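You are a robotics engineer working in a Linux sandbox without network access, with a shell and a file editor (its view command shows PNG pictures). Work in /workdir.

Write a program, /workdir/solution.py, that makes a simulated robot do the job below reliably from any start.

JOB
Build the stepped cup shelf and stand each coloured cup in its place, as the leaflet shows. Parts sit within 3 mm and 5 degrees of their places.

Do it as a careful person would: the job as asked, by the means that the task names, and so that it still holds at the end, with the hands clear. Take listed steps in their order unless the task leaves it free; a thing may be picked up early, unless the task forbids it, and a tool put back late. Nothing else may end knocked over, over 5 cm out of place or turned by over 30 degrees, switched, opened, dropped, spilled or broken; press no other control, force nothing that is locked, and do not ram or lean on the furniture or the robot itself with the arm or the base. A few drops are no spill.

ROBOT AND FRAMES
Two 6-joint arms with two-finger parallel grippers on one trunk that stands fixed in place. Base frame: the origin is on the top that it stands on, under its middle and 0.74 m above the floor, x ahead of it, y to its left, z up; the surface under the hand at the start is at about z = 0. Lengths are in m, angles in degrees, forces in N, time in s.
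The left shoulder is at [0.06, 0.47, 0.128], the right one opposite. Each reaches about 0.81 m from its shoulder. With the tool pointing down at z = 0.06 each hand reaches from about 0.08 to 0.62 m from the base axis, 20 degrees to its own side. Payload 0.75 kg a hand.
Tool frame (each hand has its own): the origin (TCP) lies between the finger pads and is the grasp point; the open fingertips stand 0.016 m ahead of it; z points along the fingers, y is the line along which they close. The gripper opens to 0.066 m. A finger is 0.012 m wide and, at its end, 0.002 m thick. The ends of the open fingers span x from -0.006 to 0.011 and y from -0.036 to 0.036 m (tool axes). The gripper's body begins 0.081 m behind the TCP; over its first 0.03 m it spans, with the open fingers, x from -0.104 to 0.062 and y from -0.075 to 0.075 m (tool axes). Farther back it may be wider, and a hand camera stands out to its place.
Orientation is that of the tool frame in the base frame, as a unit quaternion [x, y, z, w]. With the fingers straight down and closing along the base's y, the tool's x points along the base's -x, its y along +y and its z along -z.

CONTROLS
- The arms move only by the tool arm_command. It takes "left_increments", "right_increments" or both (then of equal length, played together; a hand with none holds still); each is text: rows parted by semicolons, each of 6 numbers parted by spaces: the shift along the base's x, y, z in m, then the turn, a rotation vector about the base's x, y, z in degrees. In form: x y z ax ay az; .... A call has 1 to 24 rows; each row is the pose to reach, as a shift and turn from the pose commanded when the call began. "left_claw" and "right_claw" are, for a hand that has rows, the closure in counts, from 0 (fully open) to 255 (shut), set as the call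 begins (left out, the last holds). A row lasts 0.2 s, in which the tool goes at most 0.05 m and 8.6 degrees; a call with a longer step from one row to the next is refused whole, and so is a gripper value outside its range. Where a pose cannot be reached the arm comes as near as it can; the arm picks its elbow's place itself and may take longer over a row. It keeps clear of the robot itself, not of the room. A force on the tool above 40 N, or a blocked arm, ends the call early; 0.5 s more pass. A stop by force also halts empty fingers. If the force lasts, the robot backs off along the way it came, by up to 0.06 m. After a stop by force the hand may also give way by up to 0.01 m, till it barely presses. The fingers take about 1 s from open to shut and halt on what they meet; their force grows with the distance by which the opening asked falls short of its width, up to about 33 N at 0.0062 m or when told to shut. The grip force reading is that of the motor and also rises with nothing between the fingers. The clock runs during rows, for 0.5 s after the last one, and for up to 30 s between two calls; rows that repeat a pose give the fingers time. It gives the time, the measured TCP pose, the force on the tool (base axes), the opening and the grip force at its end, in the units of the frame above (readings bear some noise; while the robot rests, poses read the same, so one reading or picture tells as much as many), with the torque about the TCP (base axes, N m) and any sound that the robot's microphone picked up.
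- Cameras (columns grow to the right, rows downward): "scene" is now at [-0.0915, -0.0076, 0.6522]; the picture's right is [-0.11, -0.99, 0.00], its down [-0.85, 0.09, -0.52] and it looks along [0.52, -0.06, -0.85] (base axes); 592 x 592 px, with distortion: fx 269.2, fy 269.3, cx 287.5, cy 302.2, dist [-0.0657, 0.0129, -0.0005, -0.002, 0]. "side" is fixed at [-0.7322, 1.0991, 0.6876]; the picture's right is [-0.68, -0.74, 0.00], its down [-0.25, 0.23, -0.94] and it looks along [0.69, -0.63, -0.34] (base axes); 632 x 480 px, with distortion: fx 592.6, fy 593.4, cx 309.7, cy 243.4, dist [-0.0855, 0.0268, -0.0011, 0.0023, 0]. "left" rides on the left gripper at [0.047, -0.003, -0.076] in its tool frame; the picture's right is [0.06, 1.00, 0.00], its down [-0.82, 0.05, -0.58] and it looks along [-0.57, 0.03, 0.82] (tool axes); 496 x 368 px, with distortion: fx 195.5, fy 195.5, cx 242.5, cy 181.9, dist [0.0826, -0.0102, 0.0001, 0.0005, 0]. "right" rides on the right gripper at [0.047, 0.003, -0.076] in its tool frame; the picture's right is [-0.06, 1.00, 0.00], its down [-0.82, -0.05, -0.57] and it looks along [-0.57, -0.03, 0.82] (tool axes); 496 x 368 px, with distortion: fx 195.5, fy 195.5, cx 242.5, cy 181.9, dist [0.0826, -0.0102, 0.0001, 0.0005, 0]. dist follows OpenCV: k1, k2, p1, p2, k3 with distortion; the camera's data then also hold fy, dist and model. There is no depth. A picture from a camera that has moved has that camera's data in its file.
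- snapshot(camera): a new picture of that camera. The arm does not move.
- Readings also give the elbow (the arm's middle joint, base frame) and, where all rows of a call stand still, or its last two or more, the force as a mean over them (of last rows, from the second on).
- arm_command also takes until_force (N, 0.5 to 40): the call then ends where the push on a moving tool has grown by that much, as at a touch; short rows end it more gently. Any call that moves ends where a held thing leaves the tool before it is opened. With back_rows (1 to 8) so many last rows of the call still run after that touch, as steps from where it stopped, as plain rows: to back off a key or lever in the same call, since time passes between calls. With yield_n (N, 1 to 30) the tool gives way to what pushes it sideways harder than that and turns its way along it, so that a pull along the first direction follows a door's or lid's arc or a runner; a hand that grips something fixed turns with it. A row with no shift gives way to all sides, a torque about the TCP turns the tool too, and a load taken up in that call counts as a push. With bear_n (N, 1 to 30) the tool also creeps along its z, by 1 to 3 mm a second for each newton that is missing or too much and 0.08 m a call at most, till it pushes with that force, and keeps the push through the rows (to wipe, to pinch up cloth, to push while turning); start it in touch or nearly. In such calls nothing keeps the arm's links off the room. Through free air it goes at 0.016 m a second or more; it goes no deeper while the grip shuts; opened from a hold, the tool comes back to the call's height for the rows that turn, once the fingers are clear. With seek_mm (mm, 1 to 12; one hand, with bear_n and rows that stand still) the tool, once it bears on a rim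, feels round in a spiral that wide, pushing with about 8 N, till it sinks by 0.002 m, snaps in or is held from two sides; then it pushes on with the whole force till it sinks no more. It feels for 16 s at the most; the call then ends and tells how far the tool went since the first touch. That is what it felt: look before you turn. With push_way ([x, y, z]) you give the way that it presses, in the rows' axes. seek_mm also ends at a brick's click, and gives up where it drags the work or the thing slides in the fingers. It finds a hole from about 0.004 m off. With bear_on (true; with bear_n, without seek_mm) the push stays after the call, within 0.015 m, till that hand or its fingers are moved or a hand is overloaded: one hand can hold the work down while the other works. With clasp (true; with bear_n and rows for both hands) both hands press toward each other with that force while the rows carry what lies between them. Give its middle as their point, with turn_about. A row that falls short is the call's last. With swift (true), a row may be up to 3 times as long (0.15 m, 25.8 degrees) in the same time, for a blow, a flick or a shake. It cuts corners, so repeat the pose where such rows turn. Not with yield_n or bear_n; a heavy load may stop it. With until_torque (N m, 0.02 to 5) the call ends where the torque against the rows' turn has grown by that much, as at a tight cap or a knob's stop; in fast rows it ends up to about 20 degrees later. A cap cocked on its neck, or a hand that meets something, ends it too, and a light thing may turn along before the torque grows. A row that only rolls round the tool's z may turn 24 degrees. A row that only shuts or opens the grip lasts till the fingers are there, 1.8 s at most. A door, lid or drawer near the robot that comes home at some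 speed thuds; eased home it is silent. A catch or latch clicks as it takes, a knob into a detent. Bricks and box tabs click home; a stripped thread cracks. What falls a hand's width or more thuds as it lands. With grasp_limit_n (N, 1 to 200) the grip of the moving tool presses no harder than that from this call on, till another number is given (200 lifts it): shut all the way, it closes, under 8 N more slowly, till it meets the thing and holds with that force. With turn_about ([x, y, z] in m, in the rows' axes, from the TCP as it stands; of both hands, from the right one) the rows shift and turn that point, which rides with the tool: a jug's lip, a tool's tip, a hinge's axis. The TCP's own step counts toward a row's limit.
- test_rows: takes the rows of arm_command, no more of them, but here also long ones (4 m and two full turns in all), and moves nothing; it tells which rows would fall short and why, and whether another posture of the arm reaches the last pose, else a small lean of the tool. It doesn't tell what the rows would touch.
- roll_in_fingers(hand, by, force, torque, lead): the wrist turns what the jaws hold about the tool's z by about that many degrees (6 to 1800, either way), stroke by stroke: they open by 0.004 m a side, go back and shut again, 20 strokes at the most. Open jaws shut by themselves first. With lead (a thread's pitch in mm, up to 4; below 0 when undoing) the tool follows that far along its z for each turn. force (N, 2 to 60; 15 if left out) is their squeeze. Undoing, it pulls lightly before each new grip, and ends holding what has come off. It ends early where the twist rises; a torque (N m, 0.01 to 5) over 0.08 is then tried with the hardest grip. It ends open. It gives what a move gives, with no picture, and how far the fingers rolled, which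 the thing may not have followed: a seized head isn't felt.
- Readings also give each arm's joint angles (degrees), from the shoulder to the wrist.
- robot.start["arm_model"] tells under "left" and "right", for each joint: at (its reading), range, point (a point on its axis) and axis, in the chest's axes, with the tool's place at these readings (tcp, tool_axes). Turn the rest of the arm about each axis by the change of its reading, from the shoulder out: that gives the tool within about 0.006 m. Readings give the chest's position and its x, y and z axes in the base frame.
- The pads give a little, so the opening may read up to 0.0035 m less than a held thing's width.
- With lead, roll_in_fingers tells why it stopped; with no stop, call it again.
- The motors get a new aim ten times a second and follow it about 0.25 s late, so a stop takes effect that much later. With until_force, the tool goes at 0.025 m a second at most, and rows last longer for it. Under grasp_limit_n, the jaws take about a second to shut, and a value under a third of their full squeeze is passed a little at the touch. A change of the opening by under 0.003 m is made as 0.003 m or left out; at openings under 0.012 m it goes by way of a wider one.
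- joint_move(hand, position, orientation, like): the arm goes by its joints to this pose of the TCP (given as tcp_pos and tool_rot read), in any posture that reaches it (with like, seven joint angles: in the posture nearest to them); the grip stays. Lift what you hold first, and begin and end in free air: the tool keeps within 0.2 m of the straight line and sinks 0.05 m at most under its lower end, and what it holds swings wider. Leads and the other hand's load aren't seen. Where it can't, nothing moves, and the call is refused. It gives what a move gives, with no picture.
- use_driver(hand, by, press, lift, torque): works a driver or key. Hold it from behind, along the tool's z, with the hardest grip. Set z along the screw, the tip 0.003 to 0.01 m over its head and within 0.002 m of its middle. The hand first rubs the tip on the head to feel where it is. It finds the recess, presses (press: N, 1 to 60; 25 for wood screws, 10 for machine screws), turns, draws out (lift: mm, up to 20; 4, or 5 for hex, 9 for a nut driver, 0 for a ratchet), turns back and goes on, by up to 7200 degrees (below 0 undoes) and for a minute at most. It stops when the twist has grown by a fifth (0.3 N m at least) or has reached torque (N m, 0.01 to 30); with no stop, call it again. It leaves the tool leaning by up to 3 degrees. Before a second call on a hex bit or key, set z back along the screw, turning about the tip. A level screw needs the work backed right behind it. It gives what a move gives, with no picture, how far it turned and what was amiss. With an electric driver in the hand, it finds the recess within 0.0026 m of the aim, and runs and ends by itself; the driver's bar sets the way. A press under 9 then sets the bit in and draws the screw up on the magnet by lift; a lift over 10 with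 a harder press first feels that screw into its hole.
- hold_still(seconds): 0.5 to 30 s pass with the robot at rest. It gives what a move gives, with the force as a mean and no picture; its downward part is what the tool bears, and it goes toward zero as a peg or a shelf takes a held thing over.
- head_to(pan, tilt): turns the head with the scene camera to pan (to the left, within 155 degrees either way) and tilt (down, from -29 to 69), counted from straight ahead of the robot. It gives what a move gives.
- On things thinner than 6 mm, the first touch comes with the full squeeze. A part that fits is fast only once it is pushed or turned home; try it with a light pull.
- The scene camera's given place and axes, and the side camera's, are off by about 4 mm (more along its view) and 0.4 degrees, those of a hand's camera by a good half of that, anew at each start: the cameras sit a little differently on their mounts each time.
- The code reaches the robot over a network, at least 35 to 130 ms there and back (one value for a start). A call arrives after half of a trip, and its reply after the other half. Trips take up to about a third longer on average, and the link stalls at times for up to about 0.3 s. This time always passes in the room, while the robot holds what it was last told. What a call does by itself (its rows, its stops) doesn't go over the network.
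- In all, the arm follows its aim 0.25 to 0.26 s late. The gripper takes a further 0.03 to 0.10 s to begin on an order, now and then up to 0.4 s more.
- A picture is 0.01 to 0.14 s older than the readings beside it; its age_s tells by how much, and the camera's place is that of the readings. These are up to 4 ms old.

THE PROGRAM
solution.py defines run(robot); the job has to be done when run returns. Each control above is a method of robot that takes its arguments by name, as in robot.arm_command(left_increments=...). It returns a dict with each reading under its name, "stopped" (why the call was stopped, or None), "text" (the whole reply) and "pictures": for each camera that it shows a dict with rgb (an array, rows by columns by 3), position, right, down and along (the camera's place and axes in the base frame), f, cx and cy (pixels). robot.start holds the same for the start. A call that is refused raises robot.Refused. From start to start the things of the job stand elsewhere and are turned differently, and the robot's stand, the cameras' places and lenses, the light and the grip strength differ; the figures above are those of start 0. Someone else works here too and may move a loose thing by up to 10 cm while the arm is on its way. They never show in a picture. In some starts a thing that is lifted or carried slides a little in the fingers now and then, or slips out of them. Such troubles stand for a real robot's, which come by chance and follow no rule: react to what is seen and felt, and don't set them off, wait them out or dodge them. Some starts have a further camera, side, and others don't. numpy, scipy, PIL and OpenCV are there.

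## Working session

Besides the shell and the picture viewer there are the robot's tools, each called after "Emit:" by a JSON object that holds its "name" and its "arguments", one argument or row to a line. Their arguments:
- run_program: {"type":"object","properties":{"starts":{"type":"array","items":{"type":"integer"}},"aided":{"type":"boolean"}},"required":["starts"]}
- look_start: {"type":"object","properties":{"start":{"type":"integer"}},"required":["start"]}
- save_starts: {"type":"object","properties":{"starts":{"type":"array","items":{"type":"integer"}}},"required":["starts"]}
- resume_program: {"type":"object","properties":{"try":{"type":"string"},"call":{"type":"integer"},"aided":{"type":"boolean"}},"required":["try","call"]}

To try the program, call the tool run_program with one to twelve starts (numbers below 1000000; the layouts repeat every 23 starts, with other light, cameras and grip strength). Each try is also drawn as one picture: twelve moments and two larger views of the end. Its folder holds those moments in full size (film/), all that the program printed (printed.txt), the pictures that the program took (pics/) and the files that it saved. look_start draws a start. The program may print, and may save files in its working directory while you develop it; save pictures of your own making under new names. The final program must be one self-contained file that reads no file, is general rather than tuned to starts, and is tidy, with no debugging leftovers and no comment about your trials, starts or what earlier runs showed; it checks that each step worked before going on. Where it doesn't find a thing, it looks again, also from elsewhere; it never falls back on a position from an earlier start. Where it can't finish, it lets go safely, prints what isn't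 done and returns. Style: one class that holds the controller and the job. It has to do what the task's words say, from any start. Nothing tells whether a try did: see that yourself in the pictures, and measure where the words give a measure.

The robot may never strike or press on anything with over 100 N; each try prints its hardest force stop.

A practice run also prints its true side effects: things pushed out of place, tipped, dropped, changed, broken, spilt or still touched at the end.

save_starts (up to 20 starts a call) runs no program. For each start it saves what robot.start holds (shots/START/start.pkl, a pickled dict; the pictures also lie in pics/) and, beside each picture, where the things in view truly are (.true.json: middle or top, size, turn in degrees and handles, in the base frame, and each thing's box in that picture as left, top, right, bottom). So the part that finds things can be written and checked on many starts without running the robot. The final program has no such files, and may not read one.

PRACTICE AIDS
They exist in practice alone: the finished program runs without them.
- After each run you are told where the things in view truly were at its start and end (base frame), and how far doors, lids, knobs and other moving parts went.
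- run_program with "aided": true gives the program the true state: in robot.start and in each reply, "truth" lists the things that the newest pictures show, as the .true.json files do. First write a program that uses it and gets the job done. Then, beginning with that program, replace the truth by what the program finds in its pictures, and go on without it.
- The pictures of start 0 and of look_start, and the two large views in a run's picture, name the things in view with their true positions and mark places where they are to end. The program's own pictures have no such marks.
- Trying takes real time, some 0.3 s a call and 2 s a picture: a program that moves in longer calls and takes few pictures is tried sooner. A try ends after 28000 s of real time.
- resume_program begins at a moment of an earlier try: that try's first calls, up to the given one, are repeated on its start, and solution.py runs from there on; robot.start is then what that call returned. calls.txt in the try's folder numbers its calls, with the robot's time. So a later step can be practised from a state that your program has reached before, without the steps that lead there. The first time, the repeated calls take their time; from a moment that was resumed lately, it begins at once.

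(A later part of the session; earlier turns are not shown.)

```bash
cd /workdir && ls && wc -l src/*.py && cat mk.py && cat src/z_dbg.py
```

```text
base.py
base2.py
cal7.pkl
core.py
crop.py
dev.py
e1.py
ed.py
fing.py
fit.py
geo.py
kin.py
leaf.py
leaf2.py
lg.sh
mk.py
mm.py
mont.py
mot.py
old_experiment.py
pics
rect1.py
rp.py
runs
shots
solution.py
src
src_014
src_015
src_017
start0
t1.py
t10.py
t11.py
t12.py
t13.py
t14.py
t15.py
t16.py
t17.py
t18.py
t19.py
t2.py
t20.py
t21.py
t22.py
t23.py
t24.py
t25.py
t26.py
t27.py
t28.py
t29.py
t3.py
t30.py
t31.py
t32.py
t33.py
t34.py
t35.py
t36.py
t37.py
t38.py
t39.py
t4.py
t40.py
t41.py
t42.py
t43.py
t44.py
t5.py
t6.py
t7.py
t8.py
t9.py
tr.py
v
  135 src/a_head.py
   16 src/b_init.py
  217 src/c_vision.py
  179 src/d_survey.py
  307 src/e_arm.py
  127 src/f_plan.py
  334 src/g_job.py
  189 src/z_dbg.py
 1504 total
import sys,glob,base64,zlib,re
import dev
src=open('core.py').read()
if sys.argv[1:2]==['final']:
    src+=open('src/z_run.py').read()
else:
    res='None'
    if len(sys.argv)>2:
        d=glob.glob(f'runs/{sys.argv[1]}*')[0]; n=int(sys.argv[2])
        res=repr((n,base64.b64encode(zlib.compress(open(f'{d}/s{n:04d}.pkl','rb').read())).decode()))
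    src+=open('src/z_dbg.py').read()+f'\nRESUME = {res}\n'
open('solution.py','w').write(src)


# ---------------------------------------------------------------- DEBUG
import sys, pickle, time, base64, zlib, traceback
np.set_printoptions(precision=1, suppress=True, linewidth=220)
LOG = open("log.txt", "w")


class Spy:
    def __init__(s, robot, count):
        s.r, s.start, s.Refused, s.n, s.last, s.truth, s.pics, s.calls = robot, robot.start, robot.Refused, count, robot.start, robot.start.get("truth"), 0, []

    def __getattr__(s, name):
        def call(**k):
            try:
                r = getattr(s.r, name)(**k)
            except s.r.Refused as e:
                s.n += 1
                log("REFUSED", name, e)
                raise
            s.n += 1
            s.calls.append((s.n, name, k, {a: b for a, b in r.items() if a not in ("pictures", "text")}))
            if "left_tcp_pos" in r: s.last = r
            if name == "snapshot": s.truth = r.get("truth"); s.picture = r["pictures"][k["camera"]]
            if r.get("stopped") or "sound" in r: log("STOP", name, r.get("stopped"), r.get("sound"))
            elif name in ("arm_command", "test_rows"):
                for line in r["text"].split("\n"):
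                    if any(w in line for w in ("short", "commanded", "reach", "sound", "thud")) and (name == "arm_command" or "body" in line): log("TEXT", name, line[:200])
            return r
        return call


def log(*a):
    print(f"[{SPY.n} {SPY.last.get('t', 0):.0f}]", *a, file=LOG, flush=True)


class Debug(ShelfBuilder):
    fits = []

    def fit(self, view, parts, *a):
        r = super().fit(view, parts, *a)
        if not hasattr(view, "fits"): view.fits = []
        view.fits.append(r)
        if view is getattr(self, "lastview", None) and r.count and sys._getframe(2).f_code.co_name not in ("slots", "locate") and sys._getframe(3).f_code.co_name != "locate" and sys._getframe(4).f_code.co_name != "locate":
            log("   fit", parts[0].kind, len(parts), "m%.2f n%.0f" % (r.match, r.count), "" if r.edge is None else numbers(inv(parts[0].pose) @ r.places[0]))
        return r

    def flush(self):
        view = getattr(self, "lastview", None)
        if view is not None:
            im = cv2.resize((255 * (view.image / 255.) ** 0.7).astype(np.uint8), None, fx=2, fy=2, interpolation=cv2.INTER_CUBIC)
            for f in getattr(view, "fits", []):
                if f.edge is not None:
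                    for p, g in zip(f.edge.pixels, f.edge.votes / f.edge.weight):
                        cv2.circle(im, tuple(((p + 0.5) * 8 - 2).round().astype(int)), 4, (0, 255, 0) if g > 0.25 else (0, 120, 255), -1, cv2.LINE_AA, 2)
            cv2.putText(im, str(view.number), (5, 25), 0, 0.9, (255, 0, 255), 2)
            cv2.imwrite(f"o{view.number:04d}.jpg", im[:, :, ::-1], [cv2.IMWRITE_JPEG_QUALITY, 88])
        self.lastview = None

    def state(self):
        return {k: v for k, v in self.__dict__.items() if k not in ("robot", "shapes", "lastview")}

    def make_view(self, picture):
        self.flush()
        view = super().make_view(picture)
        view.number = SPY.n
        if hasattr(self, "covariance"):
            self.lastview = view
            small = {k: v for k, v in self.state().items() if k not in ("table", "bare", "clutter")}
            pickle.dump((picture, small, SPY.truth), open(f"p{SPY.n:04d}.pkl", "wb"))
        return view

    def look(self, arm, *a, **k):
        view = super().look(arm, *a, **k)
        log("  look", arm.name, "shelf", getattr(view, "shelf_seen", None), "d%.0f" % getattr(self, "note6", 0), "off", arm.offsets, "w%.1f" % arm.width)
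        T = [t for t in SPY.truth or [] if "plinth" in t["name"]]
        if T:
            P = pose(*np.multiply(T[0]["centre"], 1000), rz=T[0]["yaw"])
            if P[:2, 0] @ self.plinth.pose[:2, 0] < 0: P = P @ pose(rz=180)
            log("   plinth true-est", numbers(inv(self.plinth.pose) @ P)[[0, 1, 2, 5]])
        if arm.held and SPY.truth:
            t = min(SPY.truth, key=lambda t: norm(np.multiply(t["centre"], 1000) - arm.held.pose[:3, 3]))
            log("   held true-est", inv(self.plinth.pose)[:3, :3] @ (np.multiply(t["centre"], 1000) - arm.held.pose[:3, 3]), "yaw %.0f/%.1f tilt %s/%.1f" % (t["yaw"], heading(arm.held.pose), t["tilt"], np.degrees(np.arccos(min(1, abs(arm.held.pose[2, 2]))))))
        return view

    def travel(self, arm, target, *a):
        super().travel(arm, target, *a)
        log("  travel", arm.name, target[:3, 3], "room %.0f" % self.note3)

    def settle(self, arm, target, *a):
        n = SPY.n
        try:
            super().settle(arm, target, *a)
        finally:
            log("  settle", SPY.n - n, np.array(self.miss(arm, target)))

    def follow(self, arm, stops, *a):
        super().follow(arm, stops, *a)
        if a: log("  follow", len(stops), "miss", np.array(self.miss(arm, stops[-1])), "F", np.array(SPY.last[arm.name + "_contact_force"]))

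    def claw(self, arm, *a):
        super().claw(arm, *a)
        log("  claw", a, "w%.1f" % arm.width, "f", SPY.last[arm.name + "_grasp_force"])

    def pick(self, plan):
        log("PICK", plan.part.kind, plan.arm.name, "lean", plan.lean, "cost %.2f" % plan.cost, plan.part.pose[:3, 3])
        return super().pick(plan)

    def put(self, arm, *a):
        log("PUT", arm.held.kind, "" if arm.spot is None else arm.spot[:3, 3])
        return super().put(arm, *a)

    def take_back(self, arm):
        log("TAKE BACK", arm.held.kind)
        return super().take_back(arm)

    def let_go(self, arm):
        self.note5, part = None, arm.held
        super().let_go(arm)
        if arm.spot is None: log("SITS", part.kind, part.state == "built", None if self.note5 is None else np.r_[self.note5[0], self.note5[1]])

    def measure(self, view, part, *a):
        r = super().measure(view, part, *a)
        if len(self.note2) > 1 and sys._getframe(1).f_code.co_name != "locate": log("   measure", part.kind, self.note2)
        return r

    def locate(self, view, group, *a):
        r = super().locate(view, group, *a)
        log("  locate", group[0].kind, r, self.note, group[0].pose[:3, 3])
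        return r

    def recover(self):
        log("RECOVER")
        try:
            super().recover()
        except RuntimeError as e:
            log("TROUBLE in recover", e)
            print(f"[{SPY.n}] recover", str(e)[:70])
            raise

    def persist(self, attempt, *arguments, **k):
        def logged(*a):
            self.flush()
            if attempt.__name__ == "build_in" and any(part.step == a[0] for part in self.those("built")): return True
            log("=====", attempt.__name__, *[getattr(x, "name", x) for x in a], "cpu %.0f" % time.process_time())
            pickle.dump((self.state(), attempt.__name__, a), open(f"s{SPY.n:04d}.pkl", "wb"))
            try:
                return attempt(*a)
            except RuntimeError as e:
                log("TROUBLE", e)
                print(f"[{SPY.n}]", attempt.__name__[:5], *[getattr(x, "name", x) for x in a], str(e).replace("the ", "").replace("arm did not get there: stopped in", "")[:70])
                raise
        return super().persist(logged, *arguments, **k)


def check(T, b):
    P = [t for t in T if "plinth" in t["name"]]
    if not P: return
    P = pose(*np.multiply(P[0]["centre"], 1000), rz=P[0]["yaw"])
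    if P[:2, 0] @ b.plinth.pose[:2, 0] < 0: P = P @ pose(rz=180)
    seats = np.array([b.seat(i)[:3, 3] for i in range(len(STEPS))])
    def errs(P): return [(t, min((moved(inv(P), np.multiply(t["centre"], 1000)) - s for s in seats), key=norm)) for t in T if "plinth" not in t["name"]]
    P = min((P @ pose(rz=a) for a in np.arange(-.5, .51, .1)), key=lambda P: sum(min(norm(e), 3) ** 2 for t, e in errs(P) if "cup" not in t["name"]))
    log("CHECK", *(f"{t['name'].split()[1][:3]}{e}t{t['tilt']}" for t, e in errs(P)))
    print("worst cup %.1f wood %.1f" % tuple(max([0] + [norm(e) for t, e in errs(P) if ("cup" in t["name"]) == c]) for c in (True, False)), "tilt", max(t["tilt"] for t in T), "built", len(b.those("built")) - 1)


def run(robot):
    global SPY
    SPY = Spy(robot, RESUME[0] if RESUME else 0)
    if RESUME:
        b = Debug.__new__(Debug)
        b.robot, b.shapes = SPY, b.make_shapes()
        state, name, a = pickle.loads(zlib.decompress(base64.b64decode(RESUME[1])))
        b.__dict__.update(state)
    else:
        b = Debug(SPY)
    try:
        b.work()
    except Exception:
        log(traceback.format_exc()); print("FAILED", traceback.format_exc()[-150:])
    if SPY.truth is not None:
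        SPY.snapshot(camera="scene")
        check(SPY.truth, b)
    b.flush()
    log("FINAL", b.plinth.pose[:3, 3], heading(b.plinth.pose))
    log("END cpu %.0f" % time.process_time())
    print("calls", SPY.n, "t", SPY.last.get("t"))
    pickle.dump(SPY.calls, open("calls.pkl", "wb"))
```

```bash
cd /workdir && cat src/a_head.py src/b_init.py src/c_vision.py
```

```text
"""Builds the stepped cup shelf and stands the cups in their places.

Lengths are in mm and angles in degrees; a pose is a 4 x 4 matrix in the base frame.
"""
from contextlib import suppress
from itertools import chain, permutations, product
from types import SimpleNamespace as Record

import cv2
import numpy as np
from numpy.linalg import inv, norm
from scipy.spatial import ConvexHull, cKDTree
from scipy.spatial.transform import Rotation

# The leaflet: what goes where along the plinth, and on which tier, in order.
STEPS = (("upright", -132, 0), ("upright", -30, 0), ("upright", 132, 0), ("white", 51, 0), ("blue", -81, 0),
         ("long", 0, 1), ("upright", -110, 1), ("upright", 20, 1), ("upright", 110, 1),
         ("green", 65, 1), ("yellow", -45, 1),
         ("medium", 0, 2), ("upright", -88, 2), ("upright", -8, 2), ("red", 65, 2),
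         ("short", -48, 3), ("white", -48, 3))
TIER = 68
PLINTH_SLOTS = (-132, -30, 132)
BOARDS = {"long": (290, (-132, -110, -30, 20, 110, 132)), "medium": (246, (-110, -88, -8, 20, 110)),
          "short": (110, (-40, 40))}
# The cups, with the shares of red, green and blue in their colours.
CUPS = {"blue": (0.08, 0.26, 0.66), "red": (0.82, 0.09, 0.08), "green": (0.21, 0.53, 0.26),
        "yellow": (0.55, 0.41, 0.04), "white": (0.34, 0.35, 0.31)}
CUP_PROFILE = ((10.5, -15.5), (13.0, -9.5), (17.5, -1.5), (20.3, 8.5), (22, 14.7))
RIM = 3
PLAIN, DARK, COLOURED = range(3)

# The mix of the red, green and blue shares that tells a material from its surroundings,
# and by how much it exceeds the table's.
TINTS = {"wood": ((1, -2, 1), 0.13), "white": ((-1, -1, 2), 0.3), "blue": ((-1, -1, 2), 0.9),
         "green": ((-2, 2, 0), 0.55), "yellow": ((1, 1, -2), 0.35), "red": ((2, -2, 0), 0.9)}

# The arm: each joint's link and axis, its range with a margin, and the lag that friction causes.
LINKS = (((0, 0, 0), 2), ((0, 0, 0), 1), ((59.55, 0, 300), 1), ((0, 0, 200), 2), ((0, 0, 100), 1), ((0, 0, 199.8), 2))
JOINT_RANGE = np.array([(-150, 150), (-90, 70), (36, 168), (-110, 110), (15, 122), (-172, 172)]).T
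FRICTION = np.array([0.22, 0.65, 0.5, 0.2, 0.18, 0.3])
OPENING = 66
HOVER = 50
CUP_GRIP = 14
SITE_X, SITE_Y = (160, 180, 200), 40
PARKING = (280, 480, 300)
# Distance, lean and roll of the hand for a look at the whole shelf, and where the fingers leave the view free.
VIEWPOINTS = ((330, 20, 0), (240, 10, 50), (210, 20, -40))
SIGHT = np.array([-0.26, 0, 0.97])
# Shifts and turns with which a part is offered to its joint, one after another.
OFFERS = ((0, 0, 0), (0, 0, 0), (1.5, 0, 0), (-1.5, 0, 0), (0, 1.5, 0), (0, -1.5, 0), (0, 0, 0.6), (0, 0, -0.6),
          (1.7, 1.7, 0), (-1.7, -1.7, 0), (1.7, -1.7, 0), (-1.7, 1.7, 0), (3, 0, 0), (-3, 0, 0), (0, 3, 0), (0, -3, 0))
# How far the joints' readings and the hand's seat on the wrist may be off,
# and by how much that may change from one picture to the next.
ARM_DOUBT = (0.7, 0.6, 0.6, 2.5, 2.5, 2.5, 0.6, 0.6, 0.8, 0.25, 0.25, 0.1)
ARM_DRIFT = (0.015, 0.025, 0.025, 0.025, 0.025, 0.03, 0.15, 0.15, 0.15, 0.02, 0.02, 0.02)
# How much farther than that the shelf is looked for in a picture.
LEEWAY = (3, 3, 3, 1, 1, 1)

# One finger, from the plane of its pad outward: what it may hide, and the outline of its tip.
FINGER_SHADE = (((-8, -1, 19), (8, -1, 19), (8, 4, 19), (-8, 4, 19), (22, -1, -45), (22, 42, -45),
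                 (-20, -1, -45), (-20, 42, -45), (-20, 2, -75), (-20, 40, -75)),
                ((30, 3, -52), (30, 30, -52), (26, 3, -43), (26, 30, -43), (30, 3, -62), (30, 30, -62),
                 (0, 3, -78), (0, 32, -78), (0, 3, -43), (0, 30, -43)))
FINGER_BODY = ((-3, 9, 2, 16), (-7, 12, 11, 1), (-13, 16, 23, -20), (-20, 22, 38, -45), (-20, 30, 42, -65))
FINGER_TIP = ((9, 22.5, -5), (8.4, 0, 16), (-2.2, 0, 16), (-9, 1.85, -5))

# The map of the table.
CELL = 3
MAP_X, MAP_Y = np.meshgrid(np.arange(-90, 750, CELL), np.arange(-840, 660, CELL), indexing="ij")


def pose(x=0, y=0, z=0, rx=0, ry=0, rz=0):
    """The pose with this shift and this rotation vector."""
    matrix = np.eye(4)
    matrix[:3, :3] = cv2.Rodrigues(np.radians([rx, ry, rz]))[0]
    matrix[:3, 3] = x, y, z
    return matrix


def numbers(matrix):
    """The shift and the rotation vector of a pose."""
    return np.r_[matrix[:3, 3], Rotation.from_matrix(matrix[:3, :3]).as_rotvec(degrees=True)]


def moved(matrix, points):
    return np.asarray(points) @ matrix[:3, :3].T + matrix[:3, 3]


def heading(matrix):
    return np.degrees(np.arctan2(matrix[1, 0], matrix[0, 0]))


def upright_at(matrix, z):
    """The pose without its tilt, at this height."""
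    return pose(*matrix[:2, 3], z, rz=heading(matrix))


def between(start, end, shift, turn):
    """Poses along the straight way from one pose to another, no more than this shift and turn apart."""
    way, spin = (end - start)[:3, 3], numbers(inv(start) @ end)[3:]
    count = 1 + int(max(norm(way) / shift, norm(spin) / turn))
    return [pose(*way * share) @ start @ pose(0, 0, 0, *spin * share) for share in np.arange(1, count + 1) / count]


def grid(*ranges):
    return np.array(list(product(*ranges)), float)


def rectangle(length, width, z):
    return grid((-length / 2, length / 2), (-width / 2, width / 2), (z,))[[0, 2, 3, 1]]


def ring(radius, z, count=12):
    angle = np.linspace(0, 2 * np.pi, count, endpoint=False)
    return np.c_[radius * np.cos(angle), radius * np.sin(angle), np.full(count, z)]


def drum(radius, height):
    return np.vstack([ring(radius, 0), ring(radius, height)])


def solid(points):
    """The planes that bound the convex hull of the points."""
    return np.unique(ConvexHull(points).equations.round(5), axis=0)


# Points on the gripper's body, in the tool's frame, and on the forearm.
GRIPPER_BODY = np.vstack([grid(np.linspace(-45, 62, 8), np.linspace(-75, 75, 7), (-81,)),
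                          grid(np.linspace(-104, 62, 7), (-45, -15, 15, 45), (-85, -111)),
                          grid((64,), (-21, 21), (-64,)), grid((77,), (-21, 21), (-83,)),
                          grid((-104, -45, 10, 70), (-55, 0, 55), (-150,)), ring(45, -200, 8)])
FOREARM = np.vstack([ring(38, z, 8) for z in (100, 50, 0, -60, -120)])


class ShelfBuilder:
    """Looks, plans and moves the two arms till the shelf stands."""

    def __init__(self, robot):
        self.robot = robot
        self.shapes = self.make_shapes()
        self.arms = [self.make_arm("left", 1), self.make_arm("right", -1)]
        self.plinth = self.make_part("plinth", "built", pose(z=12))
        self.parts = [self.make_part(kind, "fixed", pose(x, y))
                      for kind, x, y in (("post", 0, 0), ("foot", 60, 470), ("foot", 60, -470))]
        self.walls = np.zeros((0, 3))
        self.shelf_lost = self.shelf_sure = False
        self.permits = {}
        self.table = self.bare = self.clutter = self.site = self.rack = None
        # The uncertainty of both arms' offsets and of the shelf's shift and turn.
        self.covariance = np.diag(np.r_[ARM_DOUBT, ARM_DOUBT, 8, 8, 1.5] ** 2)

    # ------------------------------------------------------------------ shapes

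    @staticmethod
    def make_part(kind, state, place):
        """A thing on the table; its state is fixed, racked, loose, held or built."""
        return Record(kind=kind, state=state, pose=place, step=None, origin=None, failures=[], seatings=0)

    @staticmethod
    def shape(material, solids, lines=(), rings=()):
        """A model: convex solids, and points on its edges.

        A line is (start, end, what lies to its left); a ring is (pose, radius, what lies inside, slope
        of the wall), where a ring with a slope counts only where the wall turns out of sight.
        """
        rows = []
        for start, end, mark in lines:
            span = np.subtract(end, start)
            for share in np.linspace(1.5 / norm(span), 1 - 1.5 / norm(span), int(norm(span)) - 2):
                rows.append([*(start + share * span), *(span / norm(span)), 0, 0, 0, mark])
        for frame, radius, mark, slope in rings:
            for out in ring(1, 0, 96):
                wall = np.zeros(3) if slope is None else (out - [0, 0, slope]) / np.hypot(1, slope)
                rows.append([*moved(frame, radius * out), *frame[:3, :3] @ [-out[1], out[0], 0], *wall, mark])
        rows = np.reshape(rows, (-1, 10))
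        corners = np.vstack([*solids, rows[:, :3]])
        return Record(material=material, pieces=solids, solids=[solid(piece) for piece in solids],
                      points=rows[:, :3], tangents=rows[:, 3:6], walls=rows[:, 6:9], marks=rows[:, 9],
                      radius=norm(corners, axis=1).max(), height=np.ptp(corners[:, 2]))

    def wooden(self, blocks, slots=(), rings=()):
        """A model of convex blocks, each a stack of rectangles (length, width, z), with slots (x, z of the face)."""
        solids = [np.vstack([rectangle(*level) for level in block]) for block in blocks]
        loops = [(loop, PLAIN) for corners in solids for loop in corners.reshape(-1, 4, 3)]
        loops += [(rectangle(9, 31, z)[::np.sign(z)] + (x, 0, 0), DARK) for x, z in slots]
        lines = [(loop[i - 1], loop[i], mark) for loop, mark in loops for i in range(4)]
        lines += [(start, end, PLAIN) for corners in solids for start, end in zip(corners, corners[4:])]
        return self.shape("wood", solids, lines, rings)

    def make_shapes(self):
        """The models of all things; wooden parts are as large as their eased edges make them look."""
        shapes = {kind: self.wooden([[(length, 57.7, z) for z in (-6, 6)]], list(product(slots, (-6, 6))))
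                  for kind, (length, slots) in BOARDS.items()}
        shapes["plinth"] = self.wooden([[(310, 104, -12), (310, 104, -2)], [(300, 94, -2), (300, 94, 12)]],
                                       [(x, 12) for x in PLINTH_SLOTS])
        tenons = [[(8.6, 30, 28 * end), (8.6, 30, 36.2 * end), (4.8, 26.2, 39 * end)] for end in (1, -1)]
        shapes["upright"] = self.wooden([[(11.4, 57.6, -28), (11.4, 57.6, 28)], *tenons],
                                        rings=[(pose(x, ry=90), 16, PLAIN, None) for x in (-5.7, 5.7)])
        radii, heights = np.array(CUP_PROFILE).T
        levels = np.linspace(heights[0], heights[-1], 17)
        wall = np.interp(levels, heights, radii)
        rings = [(pose(z=z), radius, PLAIN, slope) for z, radius, slope in zip(levels, wall, np.gradient(wall, levels))]
        rings += [(pose(z=heights[-1]), radii[-1], COLOURED, None), (pose(z=heights[-1]), radii[-1] - RIM, DARK, None)]
        bowl = np.vstack([ring(radius, z, 24) for radius, z in CUP_PROFILE])
        shapes.update({colour: self.shape(colour, [bowl], rings=rings) for colour in CUPS})
        tips = [(np.add(FINGER_TIP, (0, OPENING / 2, 0)) * (1, side, 1))[::side] for side in (1, -1)]
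        shapes["fingers"] = self.shape(None, [], [(tip[i], tip[i + 1], DARK) for tip in tips for i in range(3)])
        sheet = np.array([(0, -210, 0), (0, 210, 0), (145, 210, 262), (145, -210, 262)])
        shapes["leaflet"] = self.shape("white", [np.vstack([sheet, grid((160,), (-210, 210), (0, 262))])],
                                       [(sheet[i - 1], sheet[i], PLAIN) for i in range(4)])
        shapes["rack"] = self.shape(None, [grid((-102, 102), (-87, 87), (-8, 8))])
        shapes["post"] = self.shape(None, [drum(54, 10), np.vstack([drum(36, 70), ring(30, 450) - (105, 0, 0)])])
        shapes["foot"] = self.shape(None, [drum(108, 20), drum(70, 90), drum(48, 150)])
        return shapes

    # ------------------------------------------------------------------ pictures

    @staticmethod
    def make_view(picture):
        image = cv2.GaussianBlur(picture["rgb"].astype(np.float32), (0, 0), 0.7)
        eye = pose(*np.multiply(picture["position"], 1000))
        eye[:3, :3] = Rotation.from_matrix(np.c_[picture["right"], picture["down"], picture["along"]]).as_matrix()
        lens = [[picture["f"], 0, picture["cx"]], [0, picture.get("fy", picture["f"]), picture["cy"]], [0, 0, 1]]
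        return Record(image=image, eye=eye, lens=np.array(lens), dist=np.array(picture.get("dist", [0] * 5), float),
                      slopes=[cv2.Sobel(image, -1, dx, 1 - dx, scale=0.125) for dx in (1, 0)],
                      free=np.pad(np.ones(np.subtract(image.shape[:2], 6), np.uint8), 3))

    @staticmethod
    def project(view, points):
        seen = moved(inv(view.eye), points)
        x, y = (seen[:, :2] / np.maximum(seen[:, 2:], 1e-3)).T
        r2 = np.minimum(x * x + y * y, 3)
        k1, k2, p1, p2, k3 = view.dist
        gain = 1 + r2 * (k1 + r2 * (k2 + r2 * k3))
        bent = np.c_[x * gain + 2 * p1 * x * y + p2 * (r2 + 2 * x * x), y * gain + 2 * p2 * x * y + p1 * (r2 + 2 * y * y)]
        return np.clip(bent @ view.lens[:2, :2] + view.lens[:2, 2], -1e4, 1e4)

    @staticmethod
    def rays(view, pixels):
        flat = cv2.undistortPoints(pixels.reshape(-1, 1, 2), view.lens, view.dist)[:, 0]
        return np.c_[flat, np.ones(len(flat))] @ view.eye[:3, :3].T

    @staticmethod
    def sample(image, pixels):
        return cv2.remap(image, pixels.astype(np.float32), None, cv2.INTER_LINEAR)

    def cover(self, view, mask, points):
        """Clears the mask where the convex hull of the points shows."""
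        seen = moved(inv(view.eye), points)
        corners = np.asarray(points)[ConvexHull(seen[:, :2] / np.maximum(seen[:, 2:], 1)).vertices]
        border = np.vstack(np.linspace(corners, np.roll(corners, -1, 0), 10, axis=1))
        cv2.fillPoly(mask, [self.project(view, border).round().astype(np.int32)], 0)

    def first_hit(self, origin, rays, parts, places, shrink=0.0):
        """How far each ray goes till it meets a part, and that part's index (-1 for none)."""
        reach, index = np.full(len(rays), np.inf), np.full(len(rays), -1)
        units = rays / norm(rays, axis=1)[:, None]
        for i, (part, place) in enumerate(zip(parts, places)):
            shape, offset = self.shapes[part.kind], place[:3, 3] - origin
            near = np.flatnonzero(offset @ offset - (units @ offset) ** 2 < (shape.radius + 2) ** 2)
            for planes in shape.solids:
                normals = planes[:, :3] @ place[:3, :3].T
                rate = rays[near] @ normals.T + 1e-12
                cross = (normals @ offset - planes[:, 3] - shrink) / rate
                enter = np.where(rate < 0, cross, 0).max(1)
                hit = (enter < np.where(rate > 0, cross, np.inf).min(1)) & (enter < reach[near])
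                reach[near[hit]], index[near[hit]] = enter[hit], i
        return reach, index

    def outline(self, view, parts, places, others):
        """The points of the parts' edges that ought to show, about four pixels apart."""
        origin, rows = view.eye[:3, 3], []
        for i, (part, place) in enumerate(zip(parts, places)):
            shape = self.shapes[part.kind]
            points = moved(place, shape.points)
            pixels, sight = self.project(view, points), points - origin
            # A glazed wall that faces downward mirrors the table and shows no edge.
            walls = shape.walls @ place[:3, :3].T
            shown = (np.abs((walls * sight).sum(1)) < 0.07 * norm(sight, axis=1)) & (walls[:, 2] > -0.1)
            k = np.flatnonzero(shown & (self.sample(view.free, pixels[None])[0] > 0) & (sight @ view.eye[:3, 2] > 20))
            along = self.project(view, points[k] + shape.tangents[k] @ place[:3, :3].T) - pixels[k]
            step = norm(along, axis=1) + 1e-9
            keep = np.diff(np.r_[0, np.cumsum(step)] // 4) > 0
            rows.append(np.c_[points[k], pixels[k], along[:, ::-1] * (1, -1) / step[:, None],
                              np.full(len(k), i), shape.marks[k]][keep])
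        parts, places, rows = [*parts, *others], [*places, *(part.pose for part in others)], np.vstack(rows)
        rows = rows[self.first_hit(origin, rows[:, :3] - origin, parts, places, 0.3)[0] > 1]
        if len(rows) < 8:
            return None
        edge = Record(points=rows[:, :3], pixels=rows[:, 3:5], normals=rows[:, 5:7], part=rows[:, 7].astype(int),
                      dark=rows[:, 8] == DARK, weight=np.ones(len(rows)))
        materials = np.array([str(self.shapes[part.kind].material) for part in parts] + [""])
        sides = [materials[self.first_hit(origin, self.rays(view, edge.pixels + side * edge.normals), parts, places)[1]]
                 == materials[edge.part] for side in (0.7, -0.7)]
        tints = np.array([TINTS[name][0] if name in TINTS else (0, 0, 0) for name in materials])
        edge.tint = tints[edge.part] * np.where(rows[:, 8] == COLOURED, 1, sides[0].astype(int) - sides[1])[:, None]
        # Edges that lie side by side blur into one and count for less.
        i, j = cKDTree(edge.pixels).query_pairs(3.6, output_type="ndarray").T
        apart = np.abs(((edge.pixels[i] - edge.pixels[j]) * edge.normals[i]).sum(1))
        crowded = (np.abs((edge.normals[i] * edge.normals[j]).sum(1)) > 0.9) & (apart > 0.5) & (apart < 2.8)
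        edge.weight[i[crowded]] = edge.weight[j[crowded]] = 0.3
        return edge

    def edge_candidates(self, view, edge, reach):
        """For each outline point the five likeliest edges along its normal: offsets and strengths."""
        offsets = np.arange(-reach - 2.0, reach + 3)
        normal = edge.normals[:, None]
        pixels = edge.pixels[:, None] + offsets[:, None] * normal
        colour, dx, dy = (sum(self.sample(layer, pixels + k * normal[..., ::-1] * (1, -1)) for k in (-1.2, 0, 1.2)) / 3
                          for layer in (view.image, *view.slopes))
        across = norm(dx * normal[..., :1] + dy * normal[..., 1:], axis=2)
        along = norm(dx * normal[..., 1:] - dy * normal[..., :1], axis=2)[:, 2:-2]
        before, peak, after = across[:, 1:-3], across[:, 2:-2], across[:, 3:-1]
        strength = np.maximum(peak - along - 0.8, 0) / (colour[:, 2:-2].mean(2) + 25)
        strength /= strength + 0.05
        tint = (colour * edge.tint[:, None]).sum(2) / (colour.sum(2) + 30)
        light = np.log(colour[..., 0] + 10)
        by_tint = np.clip(0.3 + (tint[:, 4:] - tint[:, :-4]) / 0.08, 0.1, 1)
        by_shade = np.clip(0.4 - (light[:, 4:] - light[:, :-4]) / 0.2, 0.15, 1)
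        strength *= np.where(edge.tint.any(1)[:, None], by_tint, np.where(edge.dark[:, None], by_shade, 0.8))
        strength *= (peak >= before) & (peak > after) & (self.sample(view.free, pixels[:, 2:-2]) > 0)
        found = offsets[2:-2] + 0.5 * (before - after) / np.minimum(before - 2 * peak + after, -1e-6)
        best = np.argsort(-strength, axis=1)[:, :5]
        return np.take_along_axis(found, best, 1), np.take_along_axis(strength, best, 1) * edge.weight[:, None]

    def fit(self, view, parts, frame, root, ignored=()):
        """Moves the parts' models, as one body, onto the picture's edges.

        They move by a shift and a turn in the frame, which is the root times six independent unknowns of unit spread.
        """
        def places(state):
            return [frame @ pose(*root @ state) @ inv(frame) @ part.pose for part in parts]

        state, random = np.zeros(6), np.random.default_rng(0)
        # The points of one edge err alike, so in the end each is trusted only a little.
        for stage, (widest, trust) in enumerate(((30, 1), (6, 0.4), (3, 0.15))):
            edge = self.outline(view, parts, places(state), self.without(*parts, *ignored))
            if edge is None:
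                return Record(match=0, score=0, count=0, edge=None)
            pull = np.stack([((self.project(view, edge.points + 0.1 * axis) - edge.pixels) * edge.normals).sum(1) * 10
                             for axis in np.eye(3)], 1)
            twist = np.radians(np.cross(edge.points - frame[:3, 3], pull))
            slope = np.c_[pull @ frame[:3, :3], twist @ frame[:3, :3]] @ root
            reach = int(np.clip(2.5 * np.percentile(norm(slope, axis=1), 80), 3, widest))
            found, strength = self.edge_candidates(view, edge, reach)
            tries = np.tile(state, (1 if stage else 20 + 3 * reach, 1))
            tries[1:] += random.normal(size=tries[1:].shape) * random.uniform(0.3, 1.5, (len(tries) - 1, 1))
            for width in np.geomspace(max(reach / 3.5, 1), 0.7, 6 if stage else 10):
                votes = strength * np.exp(-0.5 * ((found - ((tries - state) @ slope.T)[..., None]) / width) ** 2)
                aim, weight = (votes * found).sum(2) / (votes.sum(2) + 1e-9), trust * votes.max(2) / width ** 2
                certainty = slope.T * weight[:, None] @ slope + np.eye(6)
                tries = np.linalg.solve(certainty, ((weight * (aim + slope @ state)) @ slope)[..., None])[..., 0]
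            votes = (strength * np.exp(-0.5 * (found - ((tries - state) @ slope.T)[..., None]) ** 2)).max(2)
            scores = votes.sum(1) - 0.5 * (tries ** 2).sum(1)
            best = scores.argmax()
            state = tries[best]
        # A model that has slid along its long edges still matches those: the worst direction counts.
        edge.votes, telling = votes[best], (pull / norm(pull, axis=1)[:, None] @ ring(1, 0, 16).T) ** 2
        return Record(edge=edge, state=state, certainty=certainty[best], places=places(state),
                      score=scores[best], count=edge.weight.sum(),
                      match=((edge.votes @ telling + 0.3) / (edge.weight @ telling + 1)).min())

    def refit(self, view, parts, doubt, ignored=(), frame=None):
        """Fits parts whose pose is known but for these six standard deviations."""
        if frame is None:
            frame = pose(*np.mean([part.pose[:3, 3] for part in parts], 0))
        return self.fit(view, parts, frame, np.diag(doubt), ignored)
```

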